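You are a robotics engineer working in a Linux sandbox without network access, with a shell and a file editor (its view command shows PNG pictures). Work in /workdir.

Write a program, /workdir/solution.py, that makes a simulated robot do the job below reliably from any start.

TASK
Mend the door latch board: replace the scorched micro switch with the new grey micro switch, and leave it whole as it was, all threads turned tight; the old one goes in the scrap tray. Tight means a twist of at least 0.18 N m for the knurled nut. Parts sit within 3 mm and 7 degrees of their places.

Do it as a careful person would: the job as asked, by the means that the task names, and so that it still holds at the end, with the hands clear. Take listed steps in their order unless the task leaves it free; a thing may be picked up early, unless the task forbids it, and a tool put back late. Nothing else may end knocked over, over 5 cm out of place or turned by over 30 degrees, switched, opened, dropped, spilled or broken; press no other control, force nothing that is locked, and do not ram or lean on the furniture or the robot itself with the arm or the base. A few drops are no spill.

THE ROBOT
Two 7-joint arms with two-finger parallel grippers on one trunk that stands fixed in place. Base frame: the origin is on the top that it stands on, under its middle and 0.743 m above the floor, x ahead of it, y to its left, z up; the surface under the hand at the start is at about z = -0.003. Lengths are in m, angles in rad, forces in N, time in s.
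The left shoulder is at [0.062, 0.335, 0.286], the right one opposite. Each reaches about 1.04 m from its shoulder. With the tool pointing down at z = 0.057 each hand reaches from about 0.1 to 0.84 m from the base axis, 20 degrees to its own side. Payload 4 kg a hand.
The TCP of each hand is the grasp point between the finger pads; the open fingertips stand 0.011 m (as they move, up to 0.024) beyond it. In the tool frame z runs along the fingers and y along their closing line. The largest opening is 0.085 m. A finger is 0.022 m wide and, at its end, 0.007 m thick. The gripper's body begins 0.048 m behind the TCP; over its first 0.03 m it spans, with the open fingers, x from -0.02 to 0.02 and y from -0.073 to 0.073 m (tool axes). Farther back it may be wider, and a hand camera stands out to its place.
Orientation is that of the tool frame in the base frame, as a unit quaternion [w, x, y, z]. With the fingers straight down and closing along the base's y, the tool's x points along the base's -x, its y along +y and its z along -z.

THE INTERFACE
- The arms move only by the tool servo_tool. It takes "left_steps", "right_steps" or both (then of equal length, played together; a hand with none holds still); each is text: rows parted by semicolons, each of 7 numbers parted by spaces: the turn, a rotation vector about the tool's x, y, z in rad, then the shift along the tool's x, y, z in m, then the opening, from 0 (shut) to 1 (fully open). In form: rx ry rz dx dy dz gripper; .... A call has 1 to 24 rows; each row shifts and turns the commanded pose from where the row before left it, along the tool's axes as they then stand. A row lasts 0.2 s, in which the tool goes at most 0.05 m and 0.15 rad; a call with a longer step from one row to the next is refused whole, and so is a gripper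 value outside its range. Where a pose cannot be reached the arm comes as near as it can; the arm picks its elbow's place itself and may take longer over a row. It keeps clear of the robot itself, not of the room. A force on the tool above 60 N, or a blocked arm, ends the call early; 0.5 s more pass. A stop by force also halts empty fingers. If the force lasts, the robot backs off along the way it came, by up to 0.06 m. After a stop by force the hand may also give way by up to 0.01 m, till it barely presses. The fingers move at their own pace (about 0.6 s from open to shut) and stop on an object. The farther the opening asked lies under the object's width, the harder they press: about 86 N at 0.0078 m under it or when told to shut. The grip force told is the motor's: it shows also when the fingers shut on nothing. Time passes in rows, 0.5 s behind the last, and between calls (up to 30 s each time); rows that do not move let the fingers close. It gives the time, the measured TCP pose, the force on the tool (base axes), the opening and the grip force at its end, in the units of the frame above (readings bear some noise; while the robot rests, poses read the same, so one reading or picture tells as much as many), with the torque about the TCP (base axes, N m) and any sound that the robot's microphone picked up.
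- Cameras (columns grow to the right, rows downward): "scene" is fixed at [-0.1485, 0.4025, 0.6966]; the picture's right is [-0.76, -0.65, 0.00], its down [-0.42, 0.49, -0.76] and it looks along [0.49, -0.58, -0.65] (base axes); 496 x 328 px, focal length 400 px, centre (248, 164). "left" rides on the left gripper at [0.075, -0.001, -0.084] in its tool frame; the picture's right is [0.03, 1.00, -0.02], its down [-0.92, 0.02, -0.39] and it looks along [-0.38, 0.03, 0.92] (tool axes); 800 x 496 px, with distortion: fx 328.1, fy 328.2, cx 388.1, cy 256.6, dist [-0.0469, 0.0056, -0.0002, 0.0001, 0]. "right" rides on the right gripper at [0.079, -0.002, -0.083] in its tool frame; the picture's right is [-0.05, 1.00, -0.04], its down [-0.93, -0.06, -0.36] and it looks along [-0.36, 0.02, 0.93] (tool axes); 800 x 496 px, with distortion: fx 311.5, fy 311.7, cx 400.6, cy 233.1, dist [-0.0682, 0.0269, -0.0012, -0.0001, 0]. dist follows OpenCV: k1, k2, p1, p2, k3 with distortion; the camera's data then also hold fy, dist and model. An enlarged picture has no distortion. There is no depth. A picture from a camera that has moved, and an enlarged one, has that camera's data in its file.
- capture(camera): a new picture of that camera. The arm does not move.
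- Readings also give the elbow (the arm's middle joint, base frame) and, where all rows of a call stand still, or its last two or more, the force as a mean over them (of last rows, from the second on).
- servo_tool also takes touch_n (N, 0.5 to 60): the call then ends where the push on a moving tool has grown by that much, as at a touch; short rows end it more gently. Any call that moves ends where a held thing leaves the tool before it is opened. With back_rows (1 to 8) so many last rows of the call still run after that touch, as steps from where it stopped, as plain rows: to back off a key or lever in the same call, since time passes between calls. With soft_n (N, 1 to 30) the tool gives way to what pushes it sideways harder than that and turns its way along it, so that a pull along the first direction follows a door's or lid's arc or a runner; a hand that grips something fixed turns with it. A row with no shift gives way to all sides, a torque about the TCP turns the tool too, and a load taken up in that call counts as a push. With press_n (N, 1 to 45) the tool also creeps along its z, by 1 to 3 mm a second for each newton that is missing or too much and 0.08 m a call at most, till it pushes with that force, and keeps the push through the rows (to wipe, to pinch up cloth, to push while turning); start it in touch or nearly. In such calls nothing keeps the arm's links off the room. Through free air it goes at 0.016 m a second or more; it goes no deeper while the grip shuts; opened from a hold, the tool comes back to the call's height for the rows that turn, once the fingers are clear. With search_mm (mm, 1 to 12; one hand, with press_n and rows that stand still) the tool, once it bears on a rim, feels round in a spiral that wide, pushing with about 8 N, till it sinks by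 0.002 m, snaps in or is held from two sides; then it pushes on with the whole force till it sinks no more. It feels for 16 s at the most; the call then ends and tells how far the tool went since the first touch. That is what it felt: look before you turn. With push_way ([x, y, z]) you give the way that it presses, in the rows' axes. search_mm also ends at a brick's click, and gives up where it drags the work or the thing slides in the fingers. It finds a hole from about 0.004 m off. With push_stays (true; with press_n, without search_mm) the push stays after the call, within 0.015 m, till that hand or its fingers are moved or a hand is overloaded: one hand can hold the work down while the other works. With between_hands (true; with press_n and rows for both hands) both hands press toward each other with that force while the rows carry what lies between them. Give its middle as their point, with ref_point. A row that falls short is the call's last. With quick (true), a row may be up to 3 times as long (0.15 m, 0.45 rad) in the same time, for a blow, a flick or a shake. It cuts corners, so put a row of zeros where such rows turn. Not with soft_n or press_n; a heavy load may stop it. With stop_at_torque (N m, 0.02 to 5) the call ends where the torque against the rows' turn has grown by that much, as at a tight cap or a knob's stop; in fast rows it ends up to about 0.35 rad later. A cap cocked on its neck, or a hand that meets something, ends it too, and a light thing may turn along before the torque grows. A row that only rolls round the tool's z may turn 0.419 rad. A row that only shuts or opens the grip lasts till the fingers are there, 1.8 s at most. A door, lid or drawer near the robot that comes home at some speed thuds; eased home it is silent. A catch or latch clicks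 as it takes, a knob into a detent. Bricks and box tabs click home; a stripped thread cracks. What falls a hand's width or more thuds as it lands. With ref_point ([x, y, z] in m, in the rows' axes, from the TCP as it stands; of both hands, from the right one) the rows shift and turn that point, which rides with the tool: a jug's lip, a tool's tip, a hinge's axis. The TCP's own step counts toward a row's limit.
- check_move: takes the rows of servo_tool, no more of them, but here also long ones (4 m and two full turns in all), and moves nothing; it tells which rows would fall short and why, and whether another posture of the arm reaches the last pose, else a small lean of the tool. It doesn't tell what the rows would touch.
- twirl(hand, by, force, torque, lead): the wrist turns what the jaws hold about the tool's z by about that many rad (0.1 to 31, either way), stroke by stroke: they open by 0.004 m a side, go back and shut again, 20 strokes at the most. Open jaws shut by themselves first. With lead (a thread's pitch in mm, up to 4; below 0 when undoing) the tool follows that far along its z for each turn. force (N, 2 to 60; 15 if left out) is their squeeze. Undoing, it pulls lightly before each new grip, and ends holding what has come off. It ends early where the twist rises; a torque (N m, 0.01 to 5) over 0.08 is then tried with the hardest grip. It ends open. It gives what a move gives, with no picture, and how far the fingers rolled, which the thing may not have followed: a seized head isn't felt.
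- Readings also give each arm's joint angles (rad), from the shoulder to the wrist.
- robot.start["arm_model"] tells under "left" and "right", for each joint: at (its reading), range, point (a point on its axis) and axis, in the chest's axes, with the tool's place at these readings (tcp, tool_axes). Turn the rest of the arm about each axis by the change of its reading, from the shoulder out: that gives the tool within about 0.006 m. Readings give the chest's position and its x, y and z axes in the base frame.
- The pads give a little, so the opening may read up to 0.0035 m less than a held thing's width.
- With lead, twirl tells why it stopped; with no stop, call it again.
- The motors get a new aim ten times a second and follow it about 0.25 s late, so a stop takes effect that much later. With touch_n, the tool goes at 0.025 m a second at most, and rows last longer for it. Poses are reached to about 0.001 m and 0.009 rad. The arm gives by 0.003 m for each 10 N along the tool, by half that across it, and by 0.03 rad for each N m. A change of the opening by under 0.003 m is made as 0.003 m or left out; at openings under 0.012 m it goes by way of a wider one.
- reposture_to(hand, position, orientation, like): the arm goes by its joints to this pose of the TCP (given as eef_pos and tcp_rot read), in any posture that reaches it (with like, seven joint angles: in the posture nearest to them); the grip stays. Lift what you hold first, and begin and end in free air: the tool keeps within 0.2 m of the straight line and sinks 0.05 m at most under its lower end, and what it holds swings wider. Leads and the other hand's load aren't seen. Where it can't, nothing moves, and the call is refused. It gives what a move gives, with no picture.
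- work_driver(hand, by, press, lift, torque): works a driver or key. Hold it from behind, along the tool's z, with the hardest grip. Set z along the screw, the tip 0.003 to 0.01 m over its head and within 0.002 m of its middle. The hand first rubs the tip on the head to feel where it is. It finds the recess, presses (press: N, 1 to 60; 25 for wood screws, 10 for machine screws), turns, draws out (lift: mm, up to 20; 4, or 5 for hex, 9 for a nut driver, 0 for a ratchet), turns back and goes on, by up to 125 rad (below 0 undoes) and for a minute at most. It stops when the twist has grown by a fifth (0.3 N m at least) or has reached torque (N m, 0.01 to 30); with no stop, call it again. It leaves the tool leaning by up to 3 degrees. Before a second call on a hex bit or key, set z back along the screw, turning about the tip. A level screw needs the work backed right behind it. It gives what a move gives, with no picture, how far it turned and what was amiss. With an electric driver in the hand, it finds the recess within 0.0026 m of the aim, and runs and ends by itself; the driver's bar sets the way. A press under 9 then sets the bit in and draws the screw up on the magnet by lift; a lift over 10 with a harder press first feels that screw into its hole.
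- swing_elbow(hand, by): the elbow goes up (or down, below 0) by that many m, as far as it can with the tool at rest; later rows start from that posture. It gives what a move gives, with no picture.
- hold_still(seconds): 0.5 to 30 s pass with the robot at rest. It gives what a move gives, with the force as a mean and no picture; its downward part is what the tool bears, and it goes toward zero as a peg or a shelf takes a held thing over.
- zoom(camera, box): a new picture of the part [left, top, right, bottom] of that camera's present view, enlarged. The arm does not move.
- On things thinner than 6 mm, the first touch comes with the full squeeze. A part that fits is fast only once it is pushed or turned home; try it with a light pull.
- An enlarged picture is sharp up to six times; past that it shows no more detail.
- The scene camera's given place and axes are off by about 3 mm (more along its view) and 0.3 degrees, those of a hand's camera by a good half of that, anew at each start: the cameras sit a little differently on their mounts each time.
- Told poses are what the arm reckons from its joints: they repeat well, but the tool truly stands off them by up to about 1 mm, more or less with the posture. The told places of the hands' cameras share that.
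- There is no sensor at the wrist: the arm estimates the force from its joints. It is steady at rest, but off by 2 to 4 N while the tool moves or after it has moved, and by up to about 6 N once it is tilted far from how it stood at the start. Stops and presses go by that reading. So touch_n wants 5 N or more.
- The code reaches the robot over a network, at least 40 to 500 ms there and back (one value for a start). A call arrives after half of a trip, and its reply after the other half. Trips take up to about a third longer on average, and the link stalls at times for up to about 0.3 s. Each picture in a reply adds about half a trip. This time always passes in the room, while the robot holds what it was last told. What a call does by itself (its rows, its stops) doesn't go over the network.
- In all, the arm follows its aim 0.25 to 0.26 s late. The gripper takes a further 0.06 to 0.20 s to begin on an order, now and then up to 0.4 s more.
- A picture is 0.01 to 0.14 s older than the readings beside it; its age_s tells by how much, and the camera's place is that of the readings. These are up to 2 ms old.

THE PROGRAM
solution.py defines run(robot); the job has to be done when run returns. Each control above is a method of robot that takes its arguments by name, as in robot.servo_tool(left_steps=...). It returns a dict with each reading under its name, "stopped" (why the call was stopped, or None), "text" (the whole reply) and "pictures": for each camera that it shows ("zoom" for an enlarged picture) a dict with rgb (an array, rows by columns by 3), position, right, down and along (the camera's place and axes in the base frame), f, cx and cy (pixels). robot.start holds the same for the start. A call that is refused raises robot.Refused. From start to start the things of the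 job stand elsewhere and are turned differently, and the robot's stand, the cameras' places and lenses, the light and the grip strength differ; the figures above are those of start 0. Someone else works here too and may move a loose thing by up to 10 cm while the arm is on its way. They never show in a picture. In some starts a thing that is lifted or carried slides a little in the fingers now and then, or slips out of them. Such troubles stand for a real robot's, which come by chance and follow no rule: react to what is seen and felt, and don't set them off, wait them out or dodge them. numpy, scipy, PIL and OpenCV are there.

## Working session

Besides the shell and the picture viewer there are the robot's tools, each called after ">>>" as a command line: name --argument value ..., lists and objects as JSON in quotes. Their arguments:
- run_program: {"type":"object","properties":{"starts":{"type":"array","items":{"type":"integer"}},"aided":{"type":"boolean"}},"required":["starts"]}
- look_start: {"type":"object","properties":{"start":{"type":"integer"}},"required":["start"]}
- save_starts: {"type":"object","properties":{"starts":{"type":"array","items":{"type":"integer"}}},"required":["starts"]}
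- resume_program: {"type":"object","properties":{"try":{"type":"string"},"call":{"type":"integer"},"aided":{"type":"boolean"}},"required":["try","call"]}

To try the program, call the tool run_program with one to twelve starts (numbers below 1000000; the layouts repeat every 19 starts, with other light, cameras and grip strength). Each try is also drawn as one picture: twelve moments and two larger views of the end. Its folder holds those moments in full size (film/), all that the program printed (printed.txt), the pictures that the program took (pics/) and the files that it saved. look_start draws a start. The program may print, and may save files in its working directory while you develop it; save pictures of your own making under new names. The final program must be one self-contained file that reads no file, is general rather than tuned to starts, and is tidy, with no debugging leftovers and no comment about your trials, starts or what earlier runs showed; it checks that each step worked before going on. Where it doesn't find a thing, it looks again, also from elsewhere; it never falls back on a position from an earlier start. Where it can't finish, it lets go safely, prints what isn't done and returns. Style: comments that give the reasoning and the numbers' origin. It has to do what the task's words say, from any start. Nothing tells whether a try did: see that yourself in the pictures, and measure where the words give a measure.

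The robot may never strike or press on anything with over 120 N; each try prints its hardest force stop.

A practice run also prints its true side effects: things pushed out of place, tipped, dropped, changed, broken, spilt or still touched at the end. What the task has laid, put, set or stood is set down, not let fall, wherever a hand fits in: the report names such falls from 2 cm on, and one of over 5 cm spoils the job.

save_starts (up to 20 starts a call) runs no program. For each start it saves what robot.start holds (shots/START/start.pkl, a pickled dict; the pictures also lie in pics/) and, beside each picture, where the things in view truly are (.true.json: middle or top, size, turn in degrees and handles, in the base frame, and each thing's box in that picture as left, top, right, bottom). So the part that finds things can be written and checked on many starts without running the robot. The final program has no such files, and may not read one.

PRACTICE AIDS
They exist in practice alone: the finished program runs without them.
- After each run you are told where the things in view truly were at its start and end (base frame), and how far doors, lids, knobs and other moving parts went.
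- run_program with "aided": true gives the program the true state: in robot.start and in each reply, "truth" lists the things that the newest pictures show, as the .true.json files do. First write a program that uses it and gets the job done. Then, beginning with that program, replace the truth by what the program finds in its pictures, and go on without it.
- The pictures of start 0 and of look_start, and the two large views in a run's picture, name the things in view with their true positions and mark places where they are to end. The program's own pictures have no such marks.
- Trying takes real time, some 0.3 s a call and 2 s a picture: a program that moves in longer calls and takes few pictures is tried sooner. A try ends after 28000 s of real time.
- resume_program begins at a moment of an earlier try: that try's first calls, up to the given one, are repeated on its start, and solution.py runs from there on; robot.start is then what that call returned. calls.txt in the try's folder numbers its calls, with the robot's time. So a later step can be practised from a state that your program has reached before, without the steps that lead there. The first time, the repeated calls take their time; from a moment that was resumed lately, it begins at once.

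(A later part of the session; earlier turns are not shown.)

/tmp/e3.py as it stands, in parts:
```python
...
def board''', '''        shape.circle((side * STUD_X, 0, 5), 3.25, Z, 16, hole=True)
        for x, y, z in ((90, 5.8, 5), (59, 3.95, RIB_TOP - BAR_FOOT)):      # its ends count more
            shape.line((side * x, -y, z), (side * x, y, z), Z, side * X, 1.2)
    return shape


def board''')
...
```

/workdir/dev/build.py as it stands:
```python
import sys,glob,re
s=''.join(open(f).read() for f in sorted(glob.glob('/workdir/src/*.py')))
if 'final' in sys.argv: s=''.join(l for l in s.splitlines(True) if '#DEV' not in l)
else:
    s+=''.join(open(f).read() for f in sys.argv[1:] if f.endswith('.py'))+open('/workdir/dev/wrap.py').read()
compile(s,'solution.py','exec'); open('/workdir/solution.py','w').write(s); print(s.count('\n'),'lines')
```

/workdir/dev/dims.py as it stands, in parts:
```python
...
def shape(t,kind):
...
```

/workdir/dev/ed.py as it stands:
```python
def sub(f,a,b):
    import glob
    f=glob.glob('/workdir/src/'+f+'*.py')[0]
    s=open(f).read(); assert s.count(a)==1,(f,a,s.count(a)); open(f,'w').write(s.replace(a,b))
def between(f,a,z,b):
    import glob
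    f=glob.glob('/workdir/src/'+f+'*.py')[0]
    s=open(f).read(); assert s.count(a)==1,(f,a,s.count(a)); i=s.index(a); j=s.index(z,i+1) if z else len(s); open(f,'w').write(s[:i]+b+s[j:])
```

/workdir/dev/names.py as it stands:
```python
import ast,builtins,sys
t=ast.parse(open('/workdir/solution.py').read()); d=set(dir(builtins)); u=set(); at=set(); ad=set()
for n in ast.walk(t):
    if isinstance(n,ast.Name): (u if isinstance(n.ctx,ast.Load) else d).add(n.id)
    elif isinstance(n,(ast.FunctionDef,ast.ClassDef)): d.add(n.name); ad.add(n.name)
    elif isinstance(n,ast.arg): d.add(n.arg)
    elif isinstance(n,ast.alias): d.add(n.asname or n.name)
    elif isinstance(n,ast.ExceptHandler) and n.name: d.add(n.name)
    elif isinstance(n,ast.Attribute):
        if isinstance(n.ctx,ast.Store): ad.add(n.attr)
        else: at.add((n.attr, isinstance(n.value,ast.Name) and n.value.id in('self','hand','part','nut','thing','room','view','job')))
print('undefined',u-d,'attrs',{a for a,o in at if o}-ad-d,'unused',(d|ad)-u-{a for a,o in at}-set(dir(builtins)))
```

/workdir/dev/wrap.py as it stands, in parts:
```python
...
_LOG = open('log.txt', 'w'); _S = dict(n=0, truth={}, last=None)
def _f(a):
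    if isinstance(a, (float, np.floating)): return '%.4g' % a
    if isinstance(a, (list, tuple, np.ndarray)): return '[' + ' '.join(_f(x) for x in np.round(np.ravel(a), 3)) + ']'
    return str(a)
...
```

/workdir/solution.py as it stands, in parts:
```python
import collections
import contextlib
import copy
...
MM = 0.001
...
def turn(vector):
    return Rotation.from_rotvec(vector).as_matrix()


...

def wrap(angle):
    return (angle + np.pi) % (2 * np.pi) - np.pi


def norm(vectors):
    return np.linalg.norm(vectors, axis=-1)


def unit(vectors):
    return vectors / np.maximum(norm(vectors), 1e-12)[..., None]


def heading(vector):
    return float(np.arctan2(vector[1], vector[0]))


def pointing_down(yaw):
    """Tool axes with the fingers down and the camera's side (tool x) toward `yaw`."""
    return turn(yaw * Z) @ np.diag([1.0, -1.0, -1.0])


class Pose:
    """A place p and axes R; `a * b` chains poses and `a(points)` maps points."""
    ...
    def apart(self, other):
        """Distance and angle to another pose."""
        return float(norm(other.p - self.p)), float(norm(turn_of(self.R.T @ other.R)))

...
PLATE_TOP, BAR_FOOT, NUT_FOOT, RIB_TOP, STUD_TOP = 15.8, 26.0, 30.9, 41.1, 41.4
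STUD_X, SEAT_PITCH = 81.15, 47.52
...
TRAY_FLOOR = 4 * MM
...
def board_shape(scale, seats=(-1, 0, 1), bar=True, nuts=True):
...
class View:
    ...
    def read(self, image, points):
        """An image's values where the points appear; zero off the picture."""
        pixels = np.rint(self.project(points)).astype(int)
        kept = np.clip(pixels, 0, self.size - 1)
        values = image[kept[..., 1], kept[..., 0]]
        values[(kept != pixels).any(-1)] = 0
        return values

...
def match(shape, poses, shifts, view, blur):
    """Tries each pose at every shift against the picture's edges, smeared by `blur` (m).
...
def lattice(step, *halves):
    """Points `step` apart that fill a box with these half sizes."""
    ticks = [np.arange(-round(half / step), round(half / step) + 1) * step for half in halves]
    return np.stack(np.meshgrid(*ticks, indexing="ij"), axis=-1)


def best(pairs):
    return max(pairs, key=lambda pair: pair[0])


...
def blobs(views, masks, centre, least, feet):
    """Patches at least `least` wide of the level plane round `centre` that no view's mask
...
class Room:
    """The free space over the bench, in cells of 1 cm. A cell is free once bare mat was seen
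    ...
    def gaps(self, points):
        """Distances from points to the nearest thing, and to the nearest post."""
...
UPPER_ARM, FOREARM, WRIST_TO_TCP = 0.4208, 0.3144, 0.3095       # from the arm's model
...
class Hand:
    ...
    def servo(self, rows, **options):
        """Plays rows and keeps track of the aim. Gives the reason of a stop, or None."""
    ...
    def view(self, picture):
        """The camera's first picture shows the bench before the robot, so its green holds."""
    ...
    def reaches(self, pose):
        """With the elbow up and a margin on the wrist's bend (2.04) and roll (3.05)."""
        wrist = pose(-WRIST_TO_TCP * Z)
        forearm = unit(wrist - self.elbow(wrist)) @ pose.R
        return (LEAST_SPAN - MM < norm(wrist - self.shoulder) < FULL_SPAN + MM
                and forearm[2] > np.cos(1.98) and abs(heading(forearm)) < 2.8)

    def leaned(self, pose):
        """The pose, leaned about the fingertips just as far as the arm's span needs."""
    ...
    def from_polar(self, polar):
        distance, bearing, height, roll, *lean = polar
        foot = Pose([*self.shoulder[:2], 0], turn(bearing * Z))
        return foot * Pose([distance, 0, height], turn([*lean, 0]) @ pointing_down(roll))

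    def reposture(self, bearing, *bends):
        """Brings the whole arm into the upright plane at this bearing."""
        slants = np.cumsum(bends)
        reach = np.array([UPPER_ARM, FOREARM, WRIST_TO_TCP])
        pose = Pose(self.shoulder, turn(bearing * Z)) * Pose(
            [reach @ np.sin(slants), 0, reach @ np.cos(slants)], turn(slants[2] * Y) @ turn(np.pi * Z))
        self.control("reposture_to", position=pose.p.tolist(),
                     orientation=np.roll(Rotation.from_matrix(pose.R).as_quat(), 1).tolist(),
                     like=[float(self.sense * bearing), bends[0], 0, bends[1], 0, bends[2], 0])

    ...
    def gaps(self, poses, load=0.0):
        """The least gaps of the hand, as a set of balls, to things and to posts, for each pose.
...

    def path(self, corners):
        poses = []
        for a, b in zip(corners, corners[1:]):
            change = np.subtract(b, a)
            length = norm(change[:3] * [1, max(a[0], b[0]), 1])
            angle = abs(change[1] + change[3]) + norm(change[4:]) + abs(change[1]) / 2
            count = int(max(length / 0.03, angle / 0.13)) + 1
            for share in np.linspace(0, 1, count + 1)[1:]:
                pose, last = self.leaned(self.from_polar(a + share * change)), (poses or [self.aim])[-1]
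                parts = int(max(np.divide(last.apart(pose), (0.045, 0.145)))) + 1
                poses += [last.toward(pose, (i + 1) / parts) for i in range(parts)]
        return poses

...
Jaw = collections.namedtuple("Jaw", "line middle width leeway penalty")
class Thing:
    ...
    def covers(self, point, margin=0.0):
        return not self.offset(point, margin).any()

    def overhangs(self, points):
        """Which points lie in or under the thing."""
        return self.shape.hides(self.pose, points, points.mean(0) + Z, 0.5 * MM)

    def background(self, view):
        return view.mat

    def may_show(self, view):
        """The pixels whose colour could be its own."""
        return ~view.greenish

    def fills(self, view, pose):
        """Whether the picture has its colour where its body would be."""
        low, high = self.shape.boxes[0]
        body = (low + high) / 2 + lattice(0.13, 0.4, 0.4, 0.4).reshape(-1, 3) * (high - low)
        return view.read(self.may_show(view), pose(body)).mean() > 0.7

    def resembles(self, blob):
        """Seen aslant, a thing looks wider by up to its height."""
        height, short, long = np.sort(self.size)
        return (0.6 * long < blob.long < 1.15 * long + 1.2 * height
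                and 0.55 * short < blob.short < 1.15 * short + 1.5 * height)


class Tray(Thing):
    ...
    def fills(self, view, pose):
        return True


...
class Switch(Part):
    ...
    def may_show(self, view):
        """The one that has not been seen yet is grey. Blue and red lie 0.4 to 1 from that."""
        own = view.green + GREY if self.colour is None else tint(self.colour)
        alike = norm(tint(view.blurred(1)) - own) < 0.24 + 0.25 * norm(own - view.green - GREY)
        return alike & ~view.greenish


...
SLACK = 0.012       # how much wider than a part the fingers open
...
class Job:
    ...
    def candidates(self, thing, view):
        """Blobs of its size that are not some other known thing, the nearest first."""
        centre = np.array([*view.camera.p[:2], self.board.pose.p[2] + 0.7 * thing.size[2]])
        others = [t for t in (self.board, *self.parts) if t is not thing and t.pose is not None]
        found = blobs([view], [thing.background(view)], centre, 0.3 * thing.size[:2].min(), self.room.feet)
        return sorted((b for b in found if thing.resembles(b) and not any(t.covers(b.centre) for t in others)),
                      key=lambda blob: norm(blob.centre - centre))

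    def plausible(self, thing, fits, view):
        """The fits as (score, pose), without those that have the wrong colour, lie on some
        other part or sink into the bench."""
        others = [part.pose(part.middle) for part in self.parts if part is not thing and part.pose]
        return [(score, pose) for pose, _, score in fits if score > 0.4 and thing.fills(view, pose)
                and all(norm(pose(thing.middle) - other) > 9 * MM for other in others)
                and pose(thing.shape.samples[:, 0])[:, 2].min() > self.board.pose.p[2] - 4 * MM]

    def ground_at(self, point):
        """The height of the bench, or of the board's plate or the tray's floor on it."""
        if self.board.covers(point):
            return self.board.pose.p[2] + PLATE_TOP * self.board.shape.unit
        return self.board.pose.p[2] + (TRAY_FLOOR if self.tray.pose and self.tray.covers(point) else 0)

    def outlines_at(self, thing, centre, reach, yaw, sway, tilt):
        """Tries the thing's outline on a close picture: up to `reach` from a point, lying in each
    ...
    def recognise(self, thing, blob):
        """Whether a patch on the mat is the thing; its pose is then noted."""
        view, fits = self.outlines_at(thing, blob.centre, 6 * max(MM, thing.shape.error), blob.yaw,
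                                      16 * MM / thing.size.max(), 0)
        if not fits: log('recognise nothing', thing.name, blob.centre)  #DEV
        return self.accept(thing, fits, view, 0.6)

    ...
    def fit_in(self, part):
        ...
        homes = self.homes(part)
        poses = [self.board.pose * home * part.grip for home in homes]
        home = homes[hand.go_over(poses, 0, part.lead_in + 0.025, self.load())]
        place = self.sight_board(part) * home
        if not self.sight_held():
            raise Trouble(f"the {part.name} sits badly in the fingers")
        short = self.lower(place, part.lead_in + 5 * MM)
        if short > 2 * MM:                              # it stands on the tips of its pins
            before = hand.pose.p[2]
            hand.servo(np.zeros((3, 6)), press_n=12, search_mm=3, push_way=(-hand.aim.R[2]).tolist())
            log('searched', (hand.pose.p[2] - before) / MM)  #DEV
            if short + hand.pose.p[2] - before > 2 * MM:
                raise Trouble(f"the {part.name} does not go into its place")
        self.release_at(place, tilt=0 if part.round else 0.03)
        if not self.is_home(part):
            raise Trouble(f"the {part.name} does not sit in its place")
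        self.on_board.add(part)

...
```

```bash
cd /workdir && for s in 116 115; do echo == $s; grep -nE "DROPPED|SETB|comb2|recognise k|recognise f|press_n|sight keeper" runs/025_start$s/log.txt | cut -c1-175 | head -32; done
```

```text
== 116
121:    DROPPED first nut
130:    comb2 first nut score 0.73 [0.246 -0.065 0] [0.73 0.72 0.71 0.71 0.46 0.46 0.46 0.45] ERR [-0.1 -0.3 0.1] yaw 118.7/96.0 tilt 1.0/0
216:    sight keeper bar score 0.76 [0.233 -0.156 0.026] [0.19 -0.08 0.1] ERR [0.2 0.4 -0.4] yaw -49.4/-49.0 tilt 0.0/0
231:    sight keeper bar score 0.82 [0.195 -0.188 -0] [-0.72 0.85 -0.05] ERR [0.1 0.3 -0.7] yaw -49.6/-50.0 tilt 0.0/0
239:    DROPPED keeper bar
249:    comb2 keeper bar score 0.63 [0.208 -0.176 -0.001] [0.63 0.62 0.57 0.58] ERR [-0.8 -0.2 -1.1] yaw 130.5/-49.0 tilt 2.0/0
252:    comb2 keeper bar score 0.55 [0.274 -0.11 0.015] [0.55 0.54] ERR [59.4 60.9 5.1] yaw -48.9/-49.0 tilt 103.8/0
282:    comb2 keeper bar score 0.43 [0.298 -0.137 0.015] [0.43 0.41] ERR [83.1 33.7 4.8] yaw -49.5/-49.0 tilt 103.7/0
285:    comb2 keeper bar score 0.68 [0.27 -0.108 0.012] [0.68 0.65 0.44 0.44] ERR [55.8 63.5 1.9] yaw -49.4/-49.0 tilt 102.3/0
334:    sight keeper bar score 0.51 [0.283 -0.125 0.011] [12.67 -17.07 -0.34] ERR [68.5 46.4 1.6] yaw -49.4/-49.0 tilt 102.3/0
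337:    SETBACK Trouble('the fingers met something over the keeper bar') attempt><lambda>>fit_in>take
351:    comb2 keeper bar score 0.62 [0.28 -0.121 0.005] [0.62 0.61 0.64 0.65] ERR [65.7 50 -3.2] yaw 130.5/-49.0 tilt 91.2/0
355:    comb2 keeper bar score 0.58 [0.21 -0.177 0.001] [0.5 0.51 0.58 0.58] ERR [0.5 -0.6 0.2] yaw 130.5/-49.0 tilt 0.8/0
359:    comb2 keeper bar score 0.48 [0.215 -0.19 0.009] [0.48] ERR [11.7 -8.7 -0.3] yaw 130.5/-49.0 tilt 99.3/0
386:    comb2 keeper bar score 0.43 [0.209 -0.179 0.008] [0.41 0.43 0.43 0.42] ERR [0.2 -2.2 7.6] yaw -49.5/-49.0 tilt 8.6/0
389:    comb2 keeper bar score 0.53 [0.172 -0.137 0.021] [0.53 0.52] ERR [-36 39.5 5] yaw -49.4/-49.0 tilt 171.9/0
400:    comb2 keeper bar score 0.80 [0.208 -0.177 0] [0.8 0.8] ERR [-0.7 -0.7 -0.3] yaw -49.5/-49.0 tilt 1.7/0
403:    sight keeper bar score 0.57 [0.209 -0.177 -0] [0.12 -0.2 -0.49] ERR [-0.6 -0.9 -0.8] yaw -49.0/-49.0 tilt 1.7/0
412:493 t1711 servo l 13 0.00 {'press_n': 10} [191 -195 39.5] F [4.6 4.6 10] Tz 0.13 w 0.0 70.1 q3,7 [-0.54 2.26] el [0.24 0.05 0.54] 
413:    SETBACK Trouble('the fingers met something over the keeper bar') attempt><lambda>>fit_in>take
425:    comb2 keeper bar score 0.82 [0.195 -0.19 -0.001] [0.81 0.81 0.82 0.82] ERR [-0.2 0.2 -1] yaw 130.7/-49.0 tilt 0.4/0
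428:    sight keeper bar score 0.81 [0.195 -0.19 -0] [-0.19 -0.34 0.3] ERR [-0.4 -0.2 -0.7] yaw -49.3/-49.0 tilt 0.4/0
446:    sight keeper bar score 0.80 [0.233 -0.156 0.025] [-0.16 -0.13 -0.4] ERR [0.1 -0 -1.1] yaw -49.2/-49.0 tilt 0.9/0
== 115
119:    DROPPED first nut
127:    comb2 first nut score 0.85 [0.289 -0.102 -0.004] [0.83 0.85 0.84 0.84 0.54 0.53 0.54 0.52 0.53] ERR [-0.3 1.2 -0.3] yaw -80.0/57.0 tilt 2.0/0
219:    sight keeper bar score 0.83 [0.228 -0.165 0.02] [-0.07 -0.14 -0.05] ERR [0.2 0.7 -1.8] yaw -86.4/-86.0 tilt 0.0/0
234:    sight keeper bar score 0.84 [0.181 -0.167 -0.004] [0.37 1.64 0.23] ERR [0.2 0.5 -1.2] yaw -86.3/-86.0 tilt 0.0/0
242:    DROPPED keeper bar
250:    comb2 keeper bar score 0.61 [0.198 -0.166 -0.005] [0.6 0.61 0.6 0.61 0.45 0.44] ERR [-0.3 0.8 -2] yaw -86.4/-86.0 tilt 2.7/0
273:    comb2 keeper bar score 0.58 [0.284 -0.174 0.011] [0.58 0.58 0.51 0.51] ERR [79.2 -7.4 7.1] yaw -86.4/-86.0 tilt 91.7/0
276:    comb2 keeper bar score 0.44 [0.365 -0.228 0.022] [0.44] ERR [166.7 -61.3 10.6] yaw 82.9/-86.0 tilt 179.1/0
279:    comb2 keeper bar score 0.49 [0.38 -0.105 0.023] [0.48 0.49] ERR [182.2 61.7 11.6] yaw -97.1/-86.0 tilt 177.2/0
291:    comb2 keeper bar score 0.54 [0.351 -0.38 0.008] [0.55 0.55 0.54 0.54] ERR [160.5 -214.1 4] yaw 82.8/-86.0 tilt 89.4/0
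294:    comb2 keeper bar score 0.54 [0.363 -0.23 0.027] [0.41 0.54] ERR [165.7 -62.8 15.4] yaw -97.1/-86.0 tilt 174.1/0
307:    comb2 keeper bar score 0.59 [0.413 -0.221 0.024] [0.49 0.59 0.58 0.46 0.46] ERR [214.9 -53.6 12.8] yaw 74.4/-86.0 tilt 175.2/0
312:    comb2 keeper bar score 0.46 [0.285 -0.169 0.002] [0.46 0.43 0.42 0.46] ERR [80 -2.2 -1.1] yaw -86.4/-86.0 tilt 85.5/0
327:    comb2 keeper bar score 0.43 [0.196 -0.174 0.009] [0.43] ERR [4 -6.5 1.5] yaw -85.2/-86.0 tilt 115.7/0
339:    comb2 keeper bar score 0.57 [0.208 -0.169 0.004] [0.57 0.56 0.41 0.57 0.46 0.46] ERR [2.8 -2.5 -1.9] yaw 93.9/-86.0 tilt 103.1/0
357:    comb2 keeper bar score 0.66 [0.198 -0.166 -0.004] [0.66 0.66 0.54 0.54] ERR [0.4 0.7 -1.2] yaw -86.5/-86.0 tilt 0.5/0
408:    sight keeper bar score 0.67 [0.198 -0.166 -0.005] [-0.52 0.38 -0.63] ERR [-0.1 1.1 -1.8] yaw -86.3/-86.0 tilt 0.5/0
416:499 t2039 servo l 13 0.00 {'press_n': 10} [174.8 -170.3 34.8] F [4.1 0.3 10.7] Tz -0.14 w 0.0 41.9 q3,7 [0.04 0.2] el [0.12 0.04 0.58] 
417:    SETBACK Trouble('the fingers met something over the keeper bar') attempt><lambda>>fit_in>take
423:    recognise keeper bar score 0.98 [0.18 -0.17 -0.005] [0.98 0.98 0.92 0.92 0.41 0.41] ERR [-0.4 0.7 -1.8] yaw -86.7/-87.0 tilt 0.0/0
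426:    sight keeper bar score 0.87 [0.18 -0.17 -0.004] [0.53 -0.12 0.63] ERR [0.1 0.6 -1.2] yaw -86.7/-87.0 tilt 0.0/0
444:    sight keeper bar score 0.84 [0.228 -0.166 0.02] [-0.11 0.26 -0.43] ERR [-0.5 0.3 -2.2] yaw -86.3/-86.0 tilt 0.8/0
484:561 t2127 servo l 3 0.00 {'press_n': 12, 'search_mm': 3} [232.7 -242.3 61.2] F [0.1 0.3 -0.6] Tz -0.02 w 0.0232 52.0 q3,7 [-0.02 0.22] el [0.17 0.01 0.54] ['the left tool 
```

```bash
cd /workdir && cat > /tmp/e4.py <<'EOF'
exec(open('/workdir/dev/ed.py').read())
between('g_', '    def plausible(', '    def ground_at', '''    def plausible(self, thing, fits, view):
        """The fits as (score, pose), without those that have the wrong colour, lie on some
        other part, or sink into the bench or the board."""
        others = [part.pose(part.middle) for part in self.parts if part is not thing and part.pose]
        kept = []
        for pose, _, score in fits:
            points = pose(thing.shape.samples[:, 0]) + 4 * MM * Z       # heights err by that much
            if (score > 0.4 and thing.fills(view, pose)
                    and all(norm(pose(thing.middle) - other) > 9 * MM for other in others)
                    and points[:, 2].min() > self.board.pose.p[2]
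                    and self.board.overhangs(points).mean() < 0.15):
                kept.append((score, pose))
        return kept

''')
sub('a_', '''def wrap(angle):
    return (angle + np.pi) % (2 * np.pi) - np.pi


''', '')
s=open('/workdir/dev/wrap.py').read()
if 'def wrap' not in s:
    open('/workdir/dev/wrap.py','w').write(s.replace("def _f(a):", "def wrap(a): return (a + np.pi) % (2 * np.pi) - np.pi\ndef _f(a):",1))
sub('a_', 'import collections\n', '''"""Mends the door latch board: the scorched micro switch is replaced by the new grey one.

The three switches sit on pins under a keeper bar, which two knurled nuts hold on studs. The left
hand unscrews the nuts, lays them and the bar on the mat, sets the scorched switch in the scrap
tray, puts the new one on its pins, puts bar and nuts back and turns the nuts tight.

The cameras give no depth, so things are found as patches on the green mat and then measured by
fitting their outlines to the edges in enlarged pictures. Each part is measured again right before
it is taken, while it is held and after it is let go. A step that fails is tried anew from what
is then seen.
"""

import collections
''')
EOF
python3 /tmp/e4.py && python3 dev/build.py final && python3 dev/names.py && awk 'length>100{print FILENAME": "FNR": "length": "$0}' solution.py; python3 -m pyflakes solution.py 2>&1 | head
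```

```text
1904 lines
undefined set() attrs set() unused {'_', '__call__', '__mul__'}
solution.py: 239: 108:     corners = np.array([(-57.5, -47.5, 26.5), (57.5, -47.5, 26.5), (57.5, 47.5, 26.5), (-57.5, 47.5, 26.5)])
solution.py: 529: 103:         self.posts = [((0, -0.01, 0.1), (-0.13, -0.01, 0.85), 0.025), ((0, 0, 0), (0, 0, 0.07), 0.058)]
solution.py: 741: 106:         return self.shoulder + along * way + np.sqrt(UPPER_ARM ** 2 - along ** 2) * unit(Z - way[2] * way)
solution.py: 780: 103:             [reach @ np.sin(slants), 0, reach @ np.cos(slants)], turn(slants[2] * Y) @ turn(np.pi * Z))
solution.py: 821: 104:                 pose, last = self.leaned(self.from_polar(a + share * change)), (poses or [self.aim])[-1]
solution.py: 830: 104:         from_things, from_posts = np.clip(self.gaps([self.aim, goal], load).min(1) - 0.004, 0.004, 0.02)
solution.py: 834: 101:         detours = [(0, 0), (-0.08, 0), (0.08, 0), (0, 0.15), (0, -0.15), (-0.08, 0.2), (-0.08, -0.2)]
solution.py: 847: 101:         """The robot checks 24 poses at a time: those nearest to a post, and a spread of the rest."""
solution.py: 848: 104:         picked = {*np.argsort(self.gaps(poses)[1])[:4], *np.linspace(len(poses) - 1, 0, 20).astype(int)}
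solution.py: 856: 102:         crowding = [100, 100] @ np.maximum(0.03 - gaps, 0) + [300, 1000] @ np.maximum(0.019 - gaps, 0)
solution.py: 857: 101:         return np.where([self.reaches(pose) for pose in poses] & (gaps[1] > 0.005), crowding, np.inf)
solution.py: 974: 106:         face = self.pose((low + high) / 2 + lattice(0.07, 0.42, 0.42, 0.42).reshape(-1, 3) * (high - low))
solution.py: 1022: 101:         return [Jaw(X, middle, 15.7, 13, 0), Jaw(Z, middle, 10.1, 13, 0), Jaw(Y, middle, 36.4, 6, 4)]
solution.py: 1032: 105:     rests = [turn(angle * X) for angle in (0, 1.75, -1.75, np.pi)]      # on its side it leans on its rib
solution.py: 1035: 102:         super().__init__("keeper bar", bar_shape(scale), board, (0, 0, BAR_FOOT), STUD_TOP - BAR_FOOT)
solution.py: 1066: 104:         self.pose = Pose(pose.p, turn(heading(self.pose.R[:, 0]) * Z)) if pose.R[2, 2] > 0.995 else pose
solution.py: 1095: 108:         self.room = self.hand.room = self.idle.room = Room(-0.003, [self.hand.shoulder, self.idle.shoulder])
solution.py: 1141: 101:                     yield best(match(board_shape(scale), poses, shifts, views[-1], 2 * MM))[1], scale
solution.py: 1218: 107:         found = blobs([view], [thing.background(view)], centre, 0.3 * thing.size[:2].min(), self.room.feet)
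solution.py: 1219: 111:         return sorted((b for b in found if thing.resembles(b) and not any(t.covers(b.centre) for t in others)),
solution.py: 1240: 103:         return self.board.pose.p[2] + (TRAY_FLOOR if self.tray.pose and self.tray.covers(point) else 0)
solution.py: 1319: 105:                 if any(norm(blob.centre - point) < 0.2 and self.recognise(thing, blob) for blob in seen):
solution.py: 1327: 103:         visited, last = [], [np.array([*thing.pose.p[:2], self.board.pose.p[2]])] if thing.pose else []
solution.py: 1332: 101:         stops = [*self.lookouts(), *self.board.pose([(-0.3, -0.2, 0), (0, -0.2, 0), (0.3, -0.2, 0)])]
solution.py: 1367: 116:         seats = [round(p.home.p[0] / board.shape.unit / SEAT_PITCH) for p in self.on_board if isinstance(p, Switch)]
solution.py: 1370: 101:         pose, _, score = fit(shape, board.pose, [view], (2, 1.5, 1, 0.7), (1, 1, 0.3), (0, 0, 0.003))
solution.py: 1459: 103:             options.append((2 * abs(share) + (slack < SLACK) + 8 * (met > 0) + 2 * met, pose, opening))
solution.py: 1595: 106:         meeting = Pose([0.33, -0.04, ALOFT + 0.03], pointing_down(-np.pi / 2) @ turn(-Y) @ turn(-0.3 * Z))
solution.py: 1653: 101:             hand.servo(np.zeros((3, 6)), press_n=12, search_mm=3, push_way=(-hand.aim.R[2]).tolist())
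python3.13: No module named pyflakes
```

```bash
cd /workdir && cat > /tmp/e5.py <<'EOF'
exec(open('/workdir/dev/ed.py').read())
sub('b_', "    corners = np.array([(-57.5, -47.5, 26.5), (57.5, -47.5, 26.5), (57.5, 47.5, 26.5), (-57.5, 47.5, 26.5)])\n",
 "    corners = np.array([(-1, -1, 1), (1, -1, 1), (1, 1, 1), (-1, 1, 1)]) * [57.5, 47.5, 26.5]\n")
sub('d_', "0.025), ((0, 0, 0), (0, 0, 0.07), 0.058)]", "0.025),\n                      ((0, 0, 0), (0, 0, 0.07), 0.058)]")
sub('e_', "        return self.shoulder + along * way + np.sqrt(UPPER_ARM ** 2 - along ** 2) * unit(Z - way[2] * way)\n",
 "        upward = unit(Z - way[2] * way)\n        return self.shoulder + along * way + np.sqrt(UPPER_ARM ** 2 - along ** 2) * upward\n")
sub('e_', '''        pose = Pose(self.shoulder, turn(bearing * Z)) * Pose(
            [reach @ np.sin(slants), 0, reach @ np.cos(slants)], turn(slants[2] * Y) @ turn(np.pi * Z))
''', '''        in_plane = Pose([reach @ np.sin(slants), 0, reach @ np.cos(slants)],
                        turn(slants[2] * Y) @ turn(np.pi * Z))
        pose = Pose(self.shoulder, turn(bearing * Z)) * in_plane
''')
sub('e_', "                pose, last = self.leaned(self.from_polar(a + share * change)), (poses or [self.aim])[-1]\n",
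 "                last = poses[-1] if poses else self.aim\n                pose = self.leaned(self.from_polar(a + share * change))\n")
sub('e_', "        from_things, from_posts = np.clip(self.gaps([self.aim, goal], load).min(1) - 0.004, 0.004, 0.02)\n",
 "        at_ends = self.gaps([self.aim, goal], load).min(1)\n        from_things, from_posts = np.clip(at_ends - 0.004, 0.004, 0.02)\n")
sub('e_', "(0, -0.15), (-0.08, 0.2), (-0.08, -0.2)]", "(0, -0.15),\n                   (-0.08, 0.2), (-0.08, -0.2)]")
sub('e_', '''        """The robot checks 24 poses at a time: those nearest to a post, and a spread of the rest."""
        picked = {*np.argsort(self.gaps(poses)[1])[:4], *np.linspace(len(poses) - 1, 0, 20).astype(int)}
''', '''        """The robot checks 24 poses at a time: the four nearest to a post, and twenty more."""
        picked = {*np.argsort(self.gaps(poses)[1])[:4],
                  *np.linspace(len(poses) - 1, 0, 20).astype(int)}
''')
sub('e_', '''        crowding = [100, 100] @ np.maximum(0.03 - gaps, 0) + [300, 1000] @ np.maximum(0.019 - gaps, 0)
        return np.where([self.reaches(pose) for pose in poses] & (gaps[1] > 0.005), crowding, np.inf)
''', '''        crowding = ([100, 100] @ np.maximum(0.03 - gaps, 0)
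                    + [300, 1000] @ np.maximum(0.019 - gaps, 0))
        possible = [self.reaches(pose) for pose in poses] & (gaps[1] > 0.005)
        return np.where(possible, crowding, np.inf)
''')
sub('e_', '''    def path(self, corners):
''', '''    def path(self, corners):
        """Poses through these polar corners, each within a row's limits of the one before."""
''')
sub('f_', '''        low, high = self.shape.boxes[0]
        body = (low + high) / 2 + lattice(0.13, 0.4, 0.4, 0.4).reshape(-1, 3) * (high - low)
        return view.read(self.may_show(view), pose(body)).mean() > 0.7
''', '''        return view.read(self.may_show(view), pose(self.body(0.13))).mean() > 0.7
''')
sub('f_', '''    def background(self, view):
        return view.mat
''', '''    def body(self, step):
        """Points well inside its main box, a share `step` of its sides apart."""
        low, high = self.shape.boxes[0]
        return (low + high) / 2 + lattice(step, 0.4, 0.4, 0.4).reshape(-1, 3) * (high - low)

    def background(self, view):
        return view.mat
''')
sub('f_', '''        low, high = self.shape.boxes[0]
        face = self.pose((low + high) / 2 + lattice(0.07, 0.42, 0.42, 0.42).reshape(-1, 3) * (high - low))
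        face, colours = face[face[:, 2] > face[:, 2].max() - MM], []
''', '''        body = self.pose(self.body(0.07))
        face, colours = body[body[:, 2] > body[:, 2].max() - MM], []
''')
sub('f_', "Jaw(Z, middle, 10.1, 13, 0), Jaw(Y, middle, 36.4, 6, 4)]", "Jaw(Z, middle, 10.1, 13, 0),\n                Jaw(Y, middle, 36.4, 6, 4)]")
sub('f_', "np.pi)]      # on its side it leans on its rib", "np.pi)]  # fallen, it leans on its rib")
sub('f_', '''board, (0, 0, BAR_FOOT), STUD_TOP - BAR_FOOT)''', '''board, (0, 0, BAR_FOOT),
                         STUD_TOP - BAR_FOOT)''')
sub('f_', "        self.pose = Pose(pose.p, turn(heading(self.pose.R[:, 0]) * Z)) if pose.R[2, 2] > 0.995 else pose\n",
 "        self.pose = Pose(pose.p, turn(self.pose.yaw * Z)) if pose.R[2, 2] > 0.995 else pose\n")
sub('g_', "        self.room = self.hand.room = self.idle.room = Room(-0.003, [self.hand.shoulder, self.idle.shoulder])\n",
 "        self.room = Room(-0.003, [self.hand.shoulder, self.idle.shoulder])      # good to 1 cm\n        self.hand.room = self.idle.room = self.room\n")
sub('g_', "                    yield best(match(board_shape(scale), poses, shifts, views[-1], 2 * MM))[1], scale\n",
 "                    _, pose = best(match(board_shape(scale), poses, shifts, views[-1], 2 * MM))\n                    yield pose, scale\n")
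sub('g_', '''        found = blobs([view], [thing.background(view)], centre, 0.3 * thing.size[:2].min(), self.room.feet)
        return sorted((b for b in found if thing.resembles(b) and not any(t.covers(b.centre) for t in others)),
                      key=lambda blob: norm(blob.centre - centre))
''', '''        least = 0.3 * thing.size[:2].min()
        found = [blob for blob in blobs([view], [thing.background(view)], centre, least, self.room.feet)
                 if thing.resembles(blob) and not any(t.covers(blob.centre) for t in others)]
        return sorted(found, key=lambda blob: norm(blob.centre - centre))
''')
sub('g_', '''        least = 0.3 * thing.size[:2].min()
        found = [blob for blob in blobs([view], [thing.background(view)], centre''', '''        mask, least = thing.background(view), 0.3 * thing.size[:2].min()
        found = [blob for blob in blobs([view], [mask], centre''')
sub('g_', "        return self.board.pose.p[2] + (TRAY_FLOOR if self.tray.pose and self.tray.covers(point) else 0)\n",
 "        if self.tray.pose and self.tray.covers(point):\n            return self.board.pose.p[2] + TRAY_FLOOR\n        return self.board.pose.p[2]\n")
sub('g_', "                if any(norm(blob.centre - point) < 0.2 and self.recognise(thing, blob) for blob in seen):\n",
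 "                near = [blob for blob in seen if norm(blob.centre - point) < 0.2]\n                if any(self.recognise(thing, blob) for blob in near):\n")
sub('g_', '''        visited, last = [], [np.array([*thing.pose.p[:2], self.board.pose.p[2]])] if thing.pose else []
        hints = [blob.centre for view in views for blob in self.candidates(thing, view)]
''', '''        last = [np.array([*thing.pose.p[:2], self.board.pose.p[2]])] if thing.pose else []
        hints = [blob.centre for view in views for blob in self.candidates(thing, view)]
        visited = []
''')
sub('g_', "*self.board.pose([(-0.3, -0.2, 0), (0, -0.2, 0), (0.3, -0.2, 0)])]", "*self.board.pose([(x, -0.2, 0) for x in (-0.3, 0, 0.3)])]")
sub('g_', "/ SEAT_PITCH) for p in self.on_board if isinstance(p, Switch)]", "/ SEAT_PITCH)\n                 for p in self.on_board if isinstance(p, Switch)]")
sub('g_', "(2, 1.5, 1, 0.7), (1, 1, 0.3), (0, 0, 0.003))", "(2, 1.5, 1, 0.7), (1, 1, 0.3),\n                             (0, 0, 0.003))")
sub('h_', "            options.append((2 * abs(share) + (slack < SLACK) + 8 * (met > 0) + 2 * met, pose, opening))\n",
 "            penalty = 2 * abs(share) + (slack < SLACK) + 8 * (met > 0) + 2 * met\n            options.append((penalty, pose, opening))\n")
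sub('h_', "ALOFT + 0.03], pointing_down(-np.pi / 2)", "ALOFT + 0.03],\n                       pointing_down(-np.pi / 2)")
sub('h_', '''            before = hand.pose.p[2]
            hand.servo(np.zeros((3, 6)), press_n=12, search_mm=3, push_way=(-hand.aim.R[2]).tolist())
''', '''            before, down = hand.pose.p[2], (-hand.aim.R[2]).tolist()
            hand.servo(np.zeros((3, 6)), press_n=12, search_mm=3, push_way=down)
''')
EOF
python3 /tmp/e5.py && python3 dev/build.py final && python3 dev/names.py && awk 'length>100{print FNR": "length": "$0}' solution.py; grep -nE "log\(|shown|DEV|open\(|traceback" solution.py; cp solution.py dev/final_a.py
```

```text
1929 lines
undefined set() attrs set() unused {'__call__', '__mul__', '_'}
158:        shown = (toward.max(1) > 0) & ~self.hides(pose, points, eye, -0.2 * MM)
159:        return points[shown], along[shown]
361:        shade = np.log(self.blurred(1).mean(-1) + 4)
405:    logs = np.log(np.asarray(rgb) + 4.0)
```

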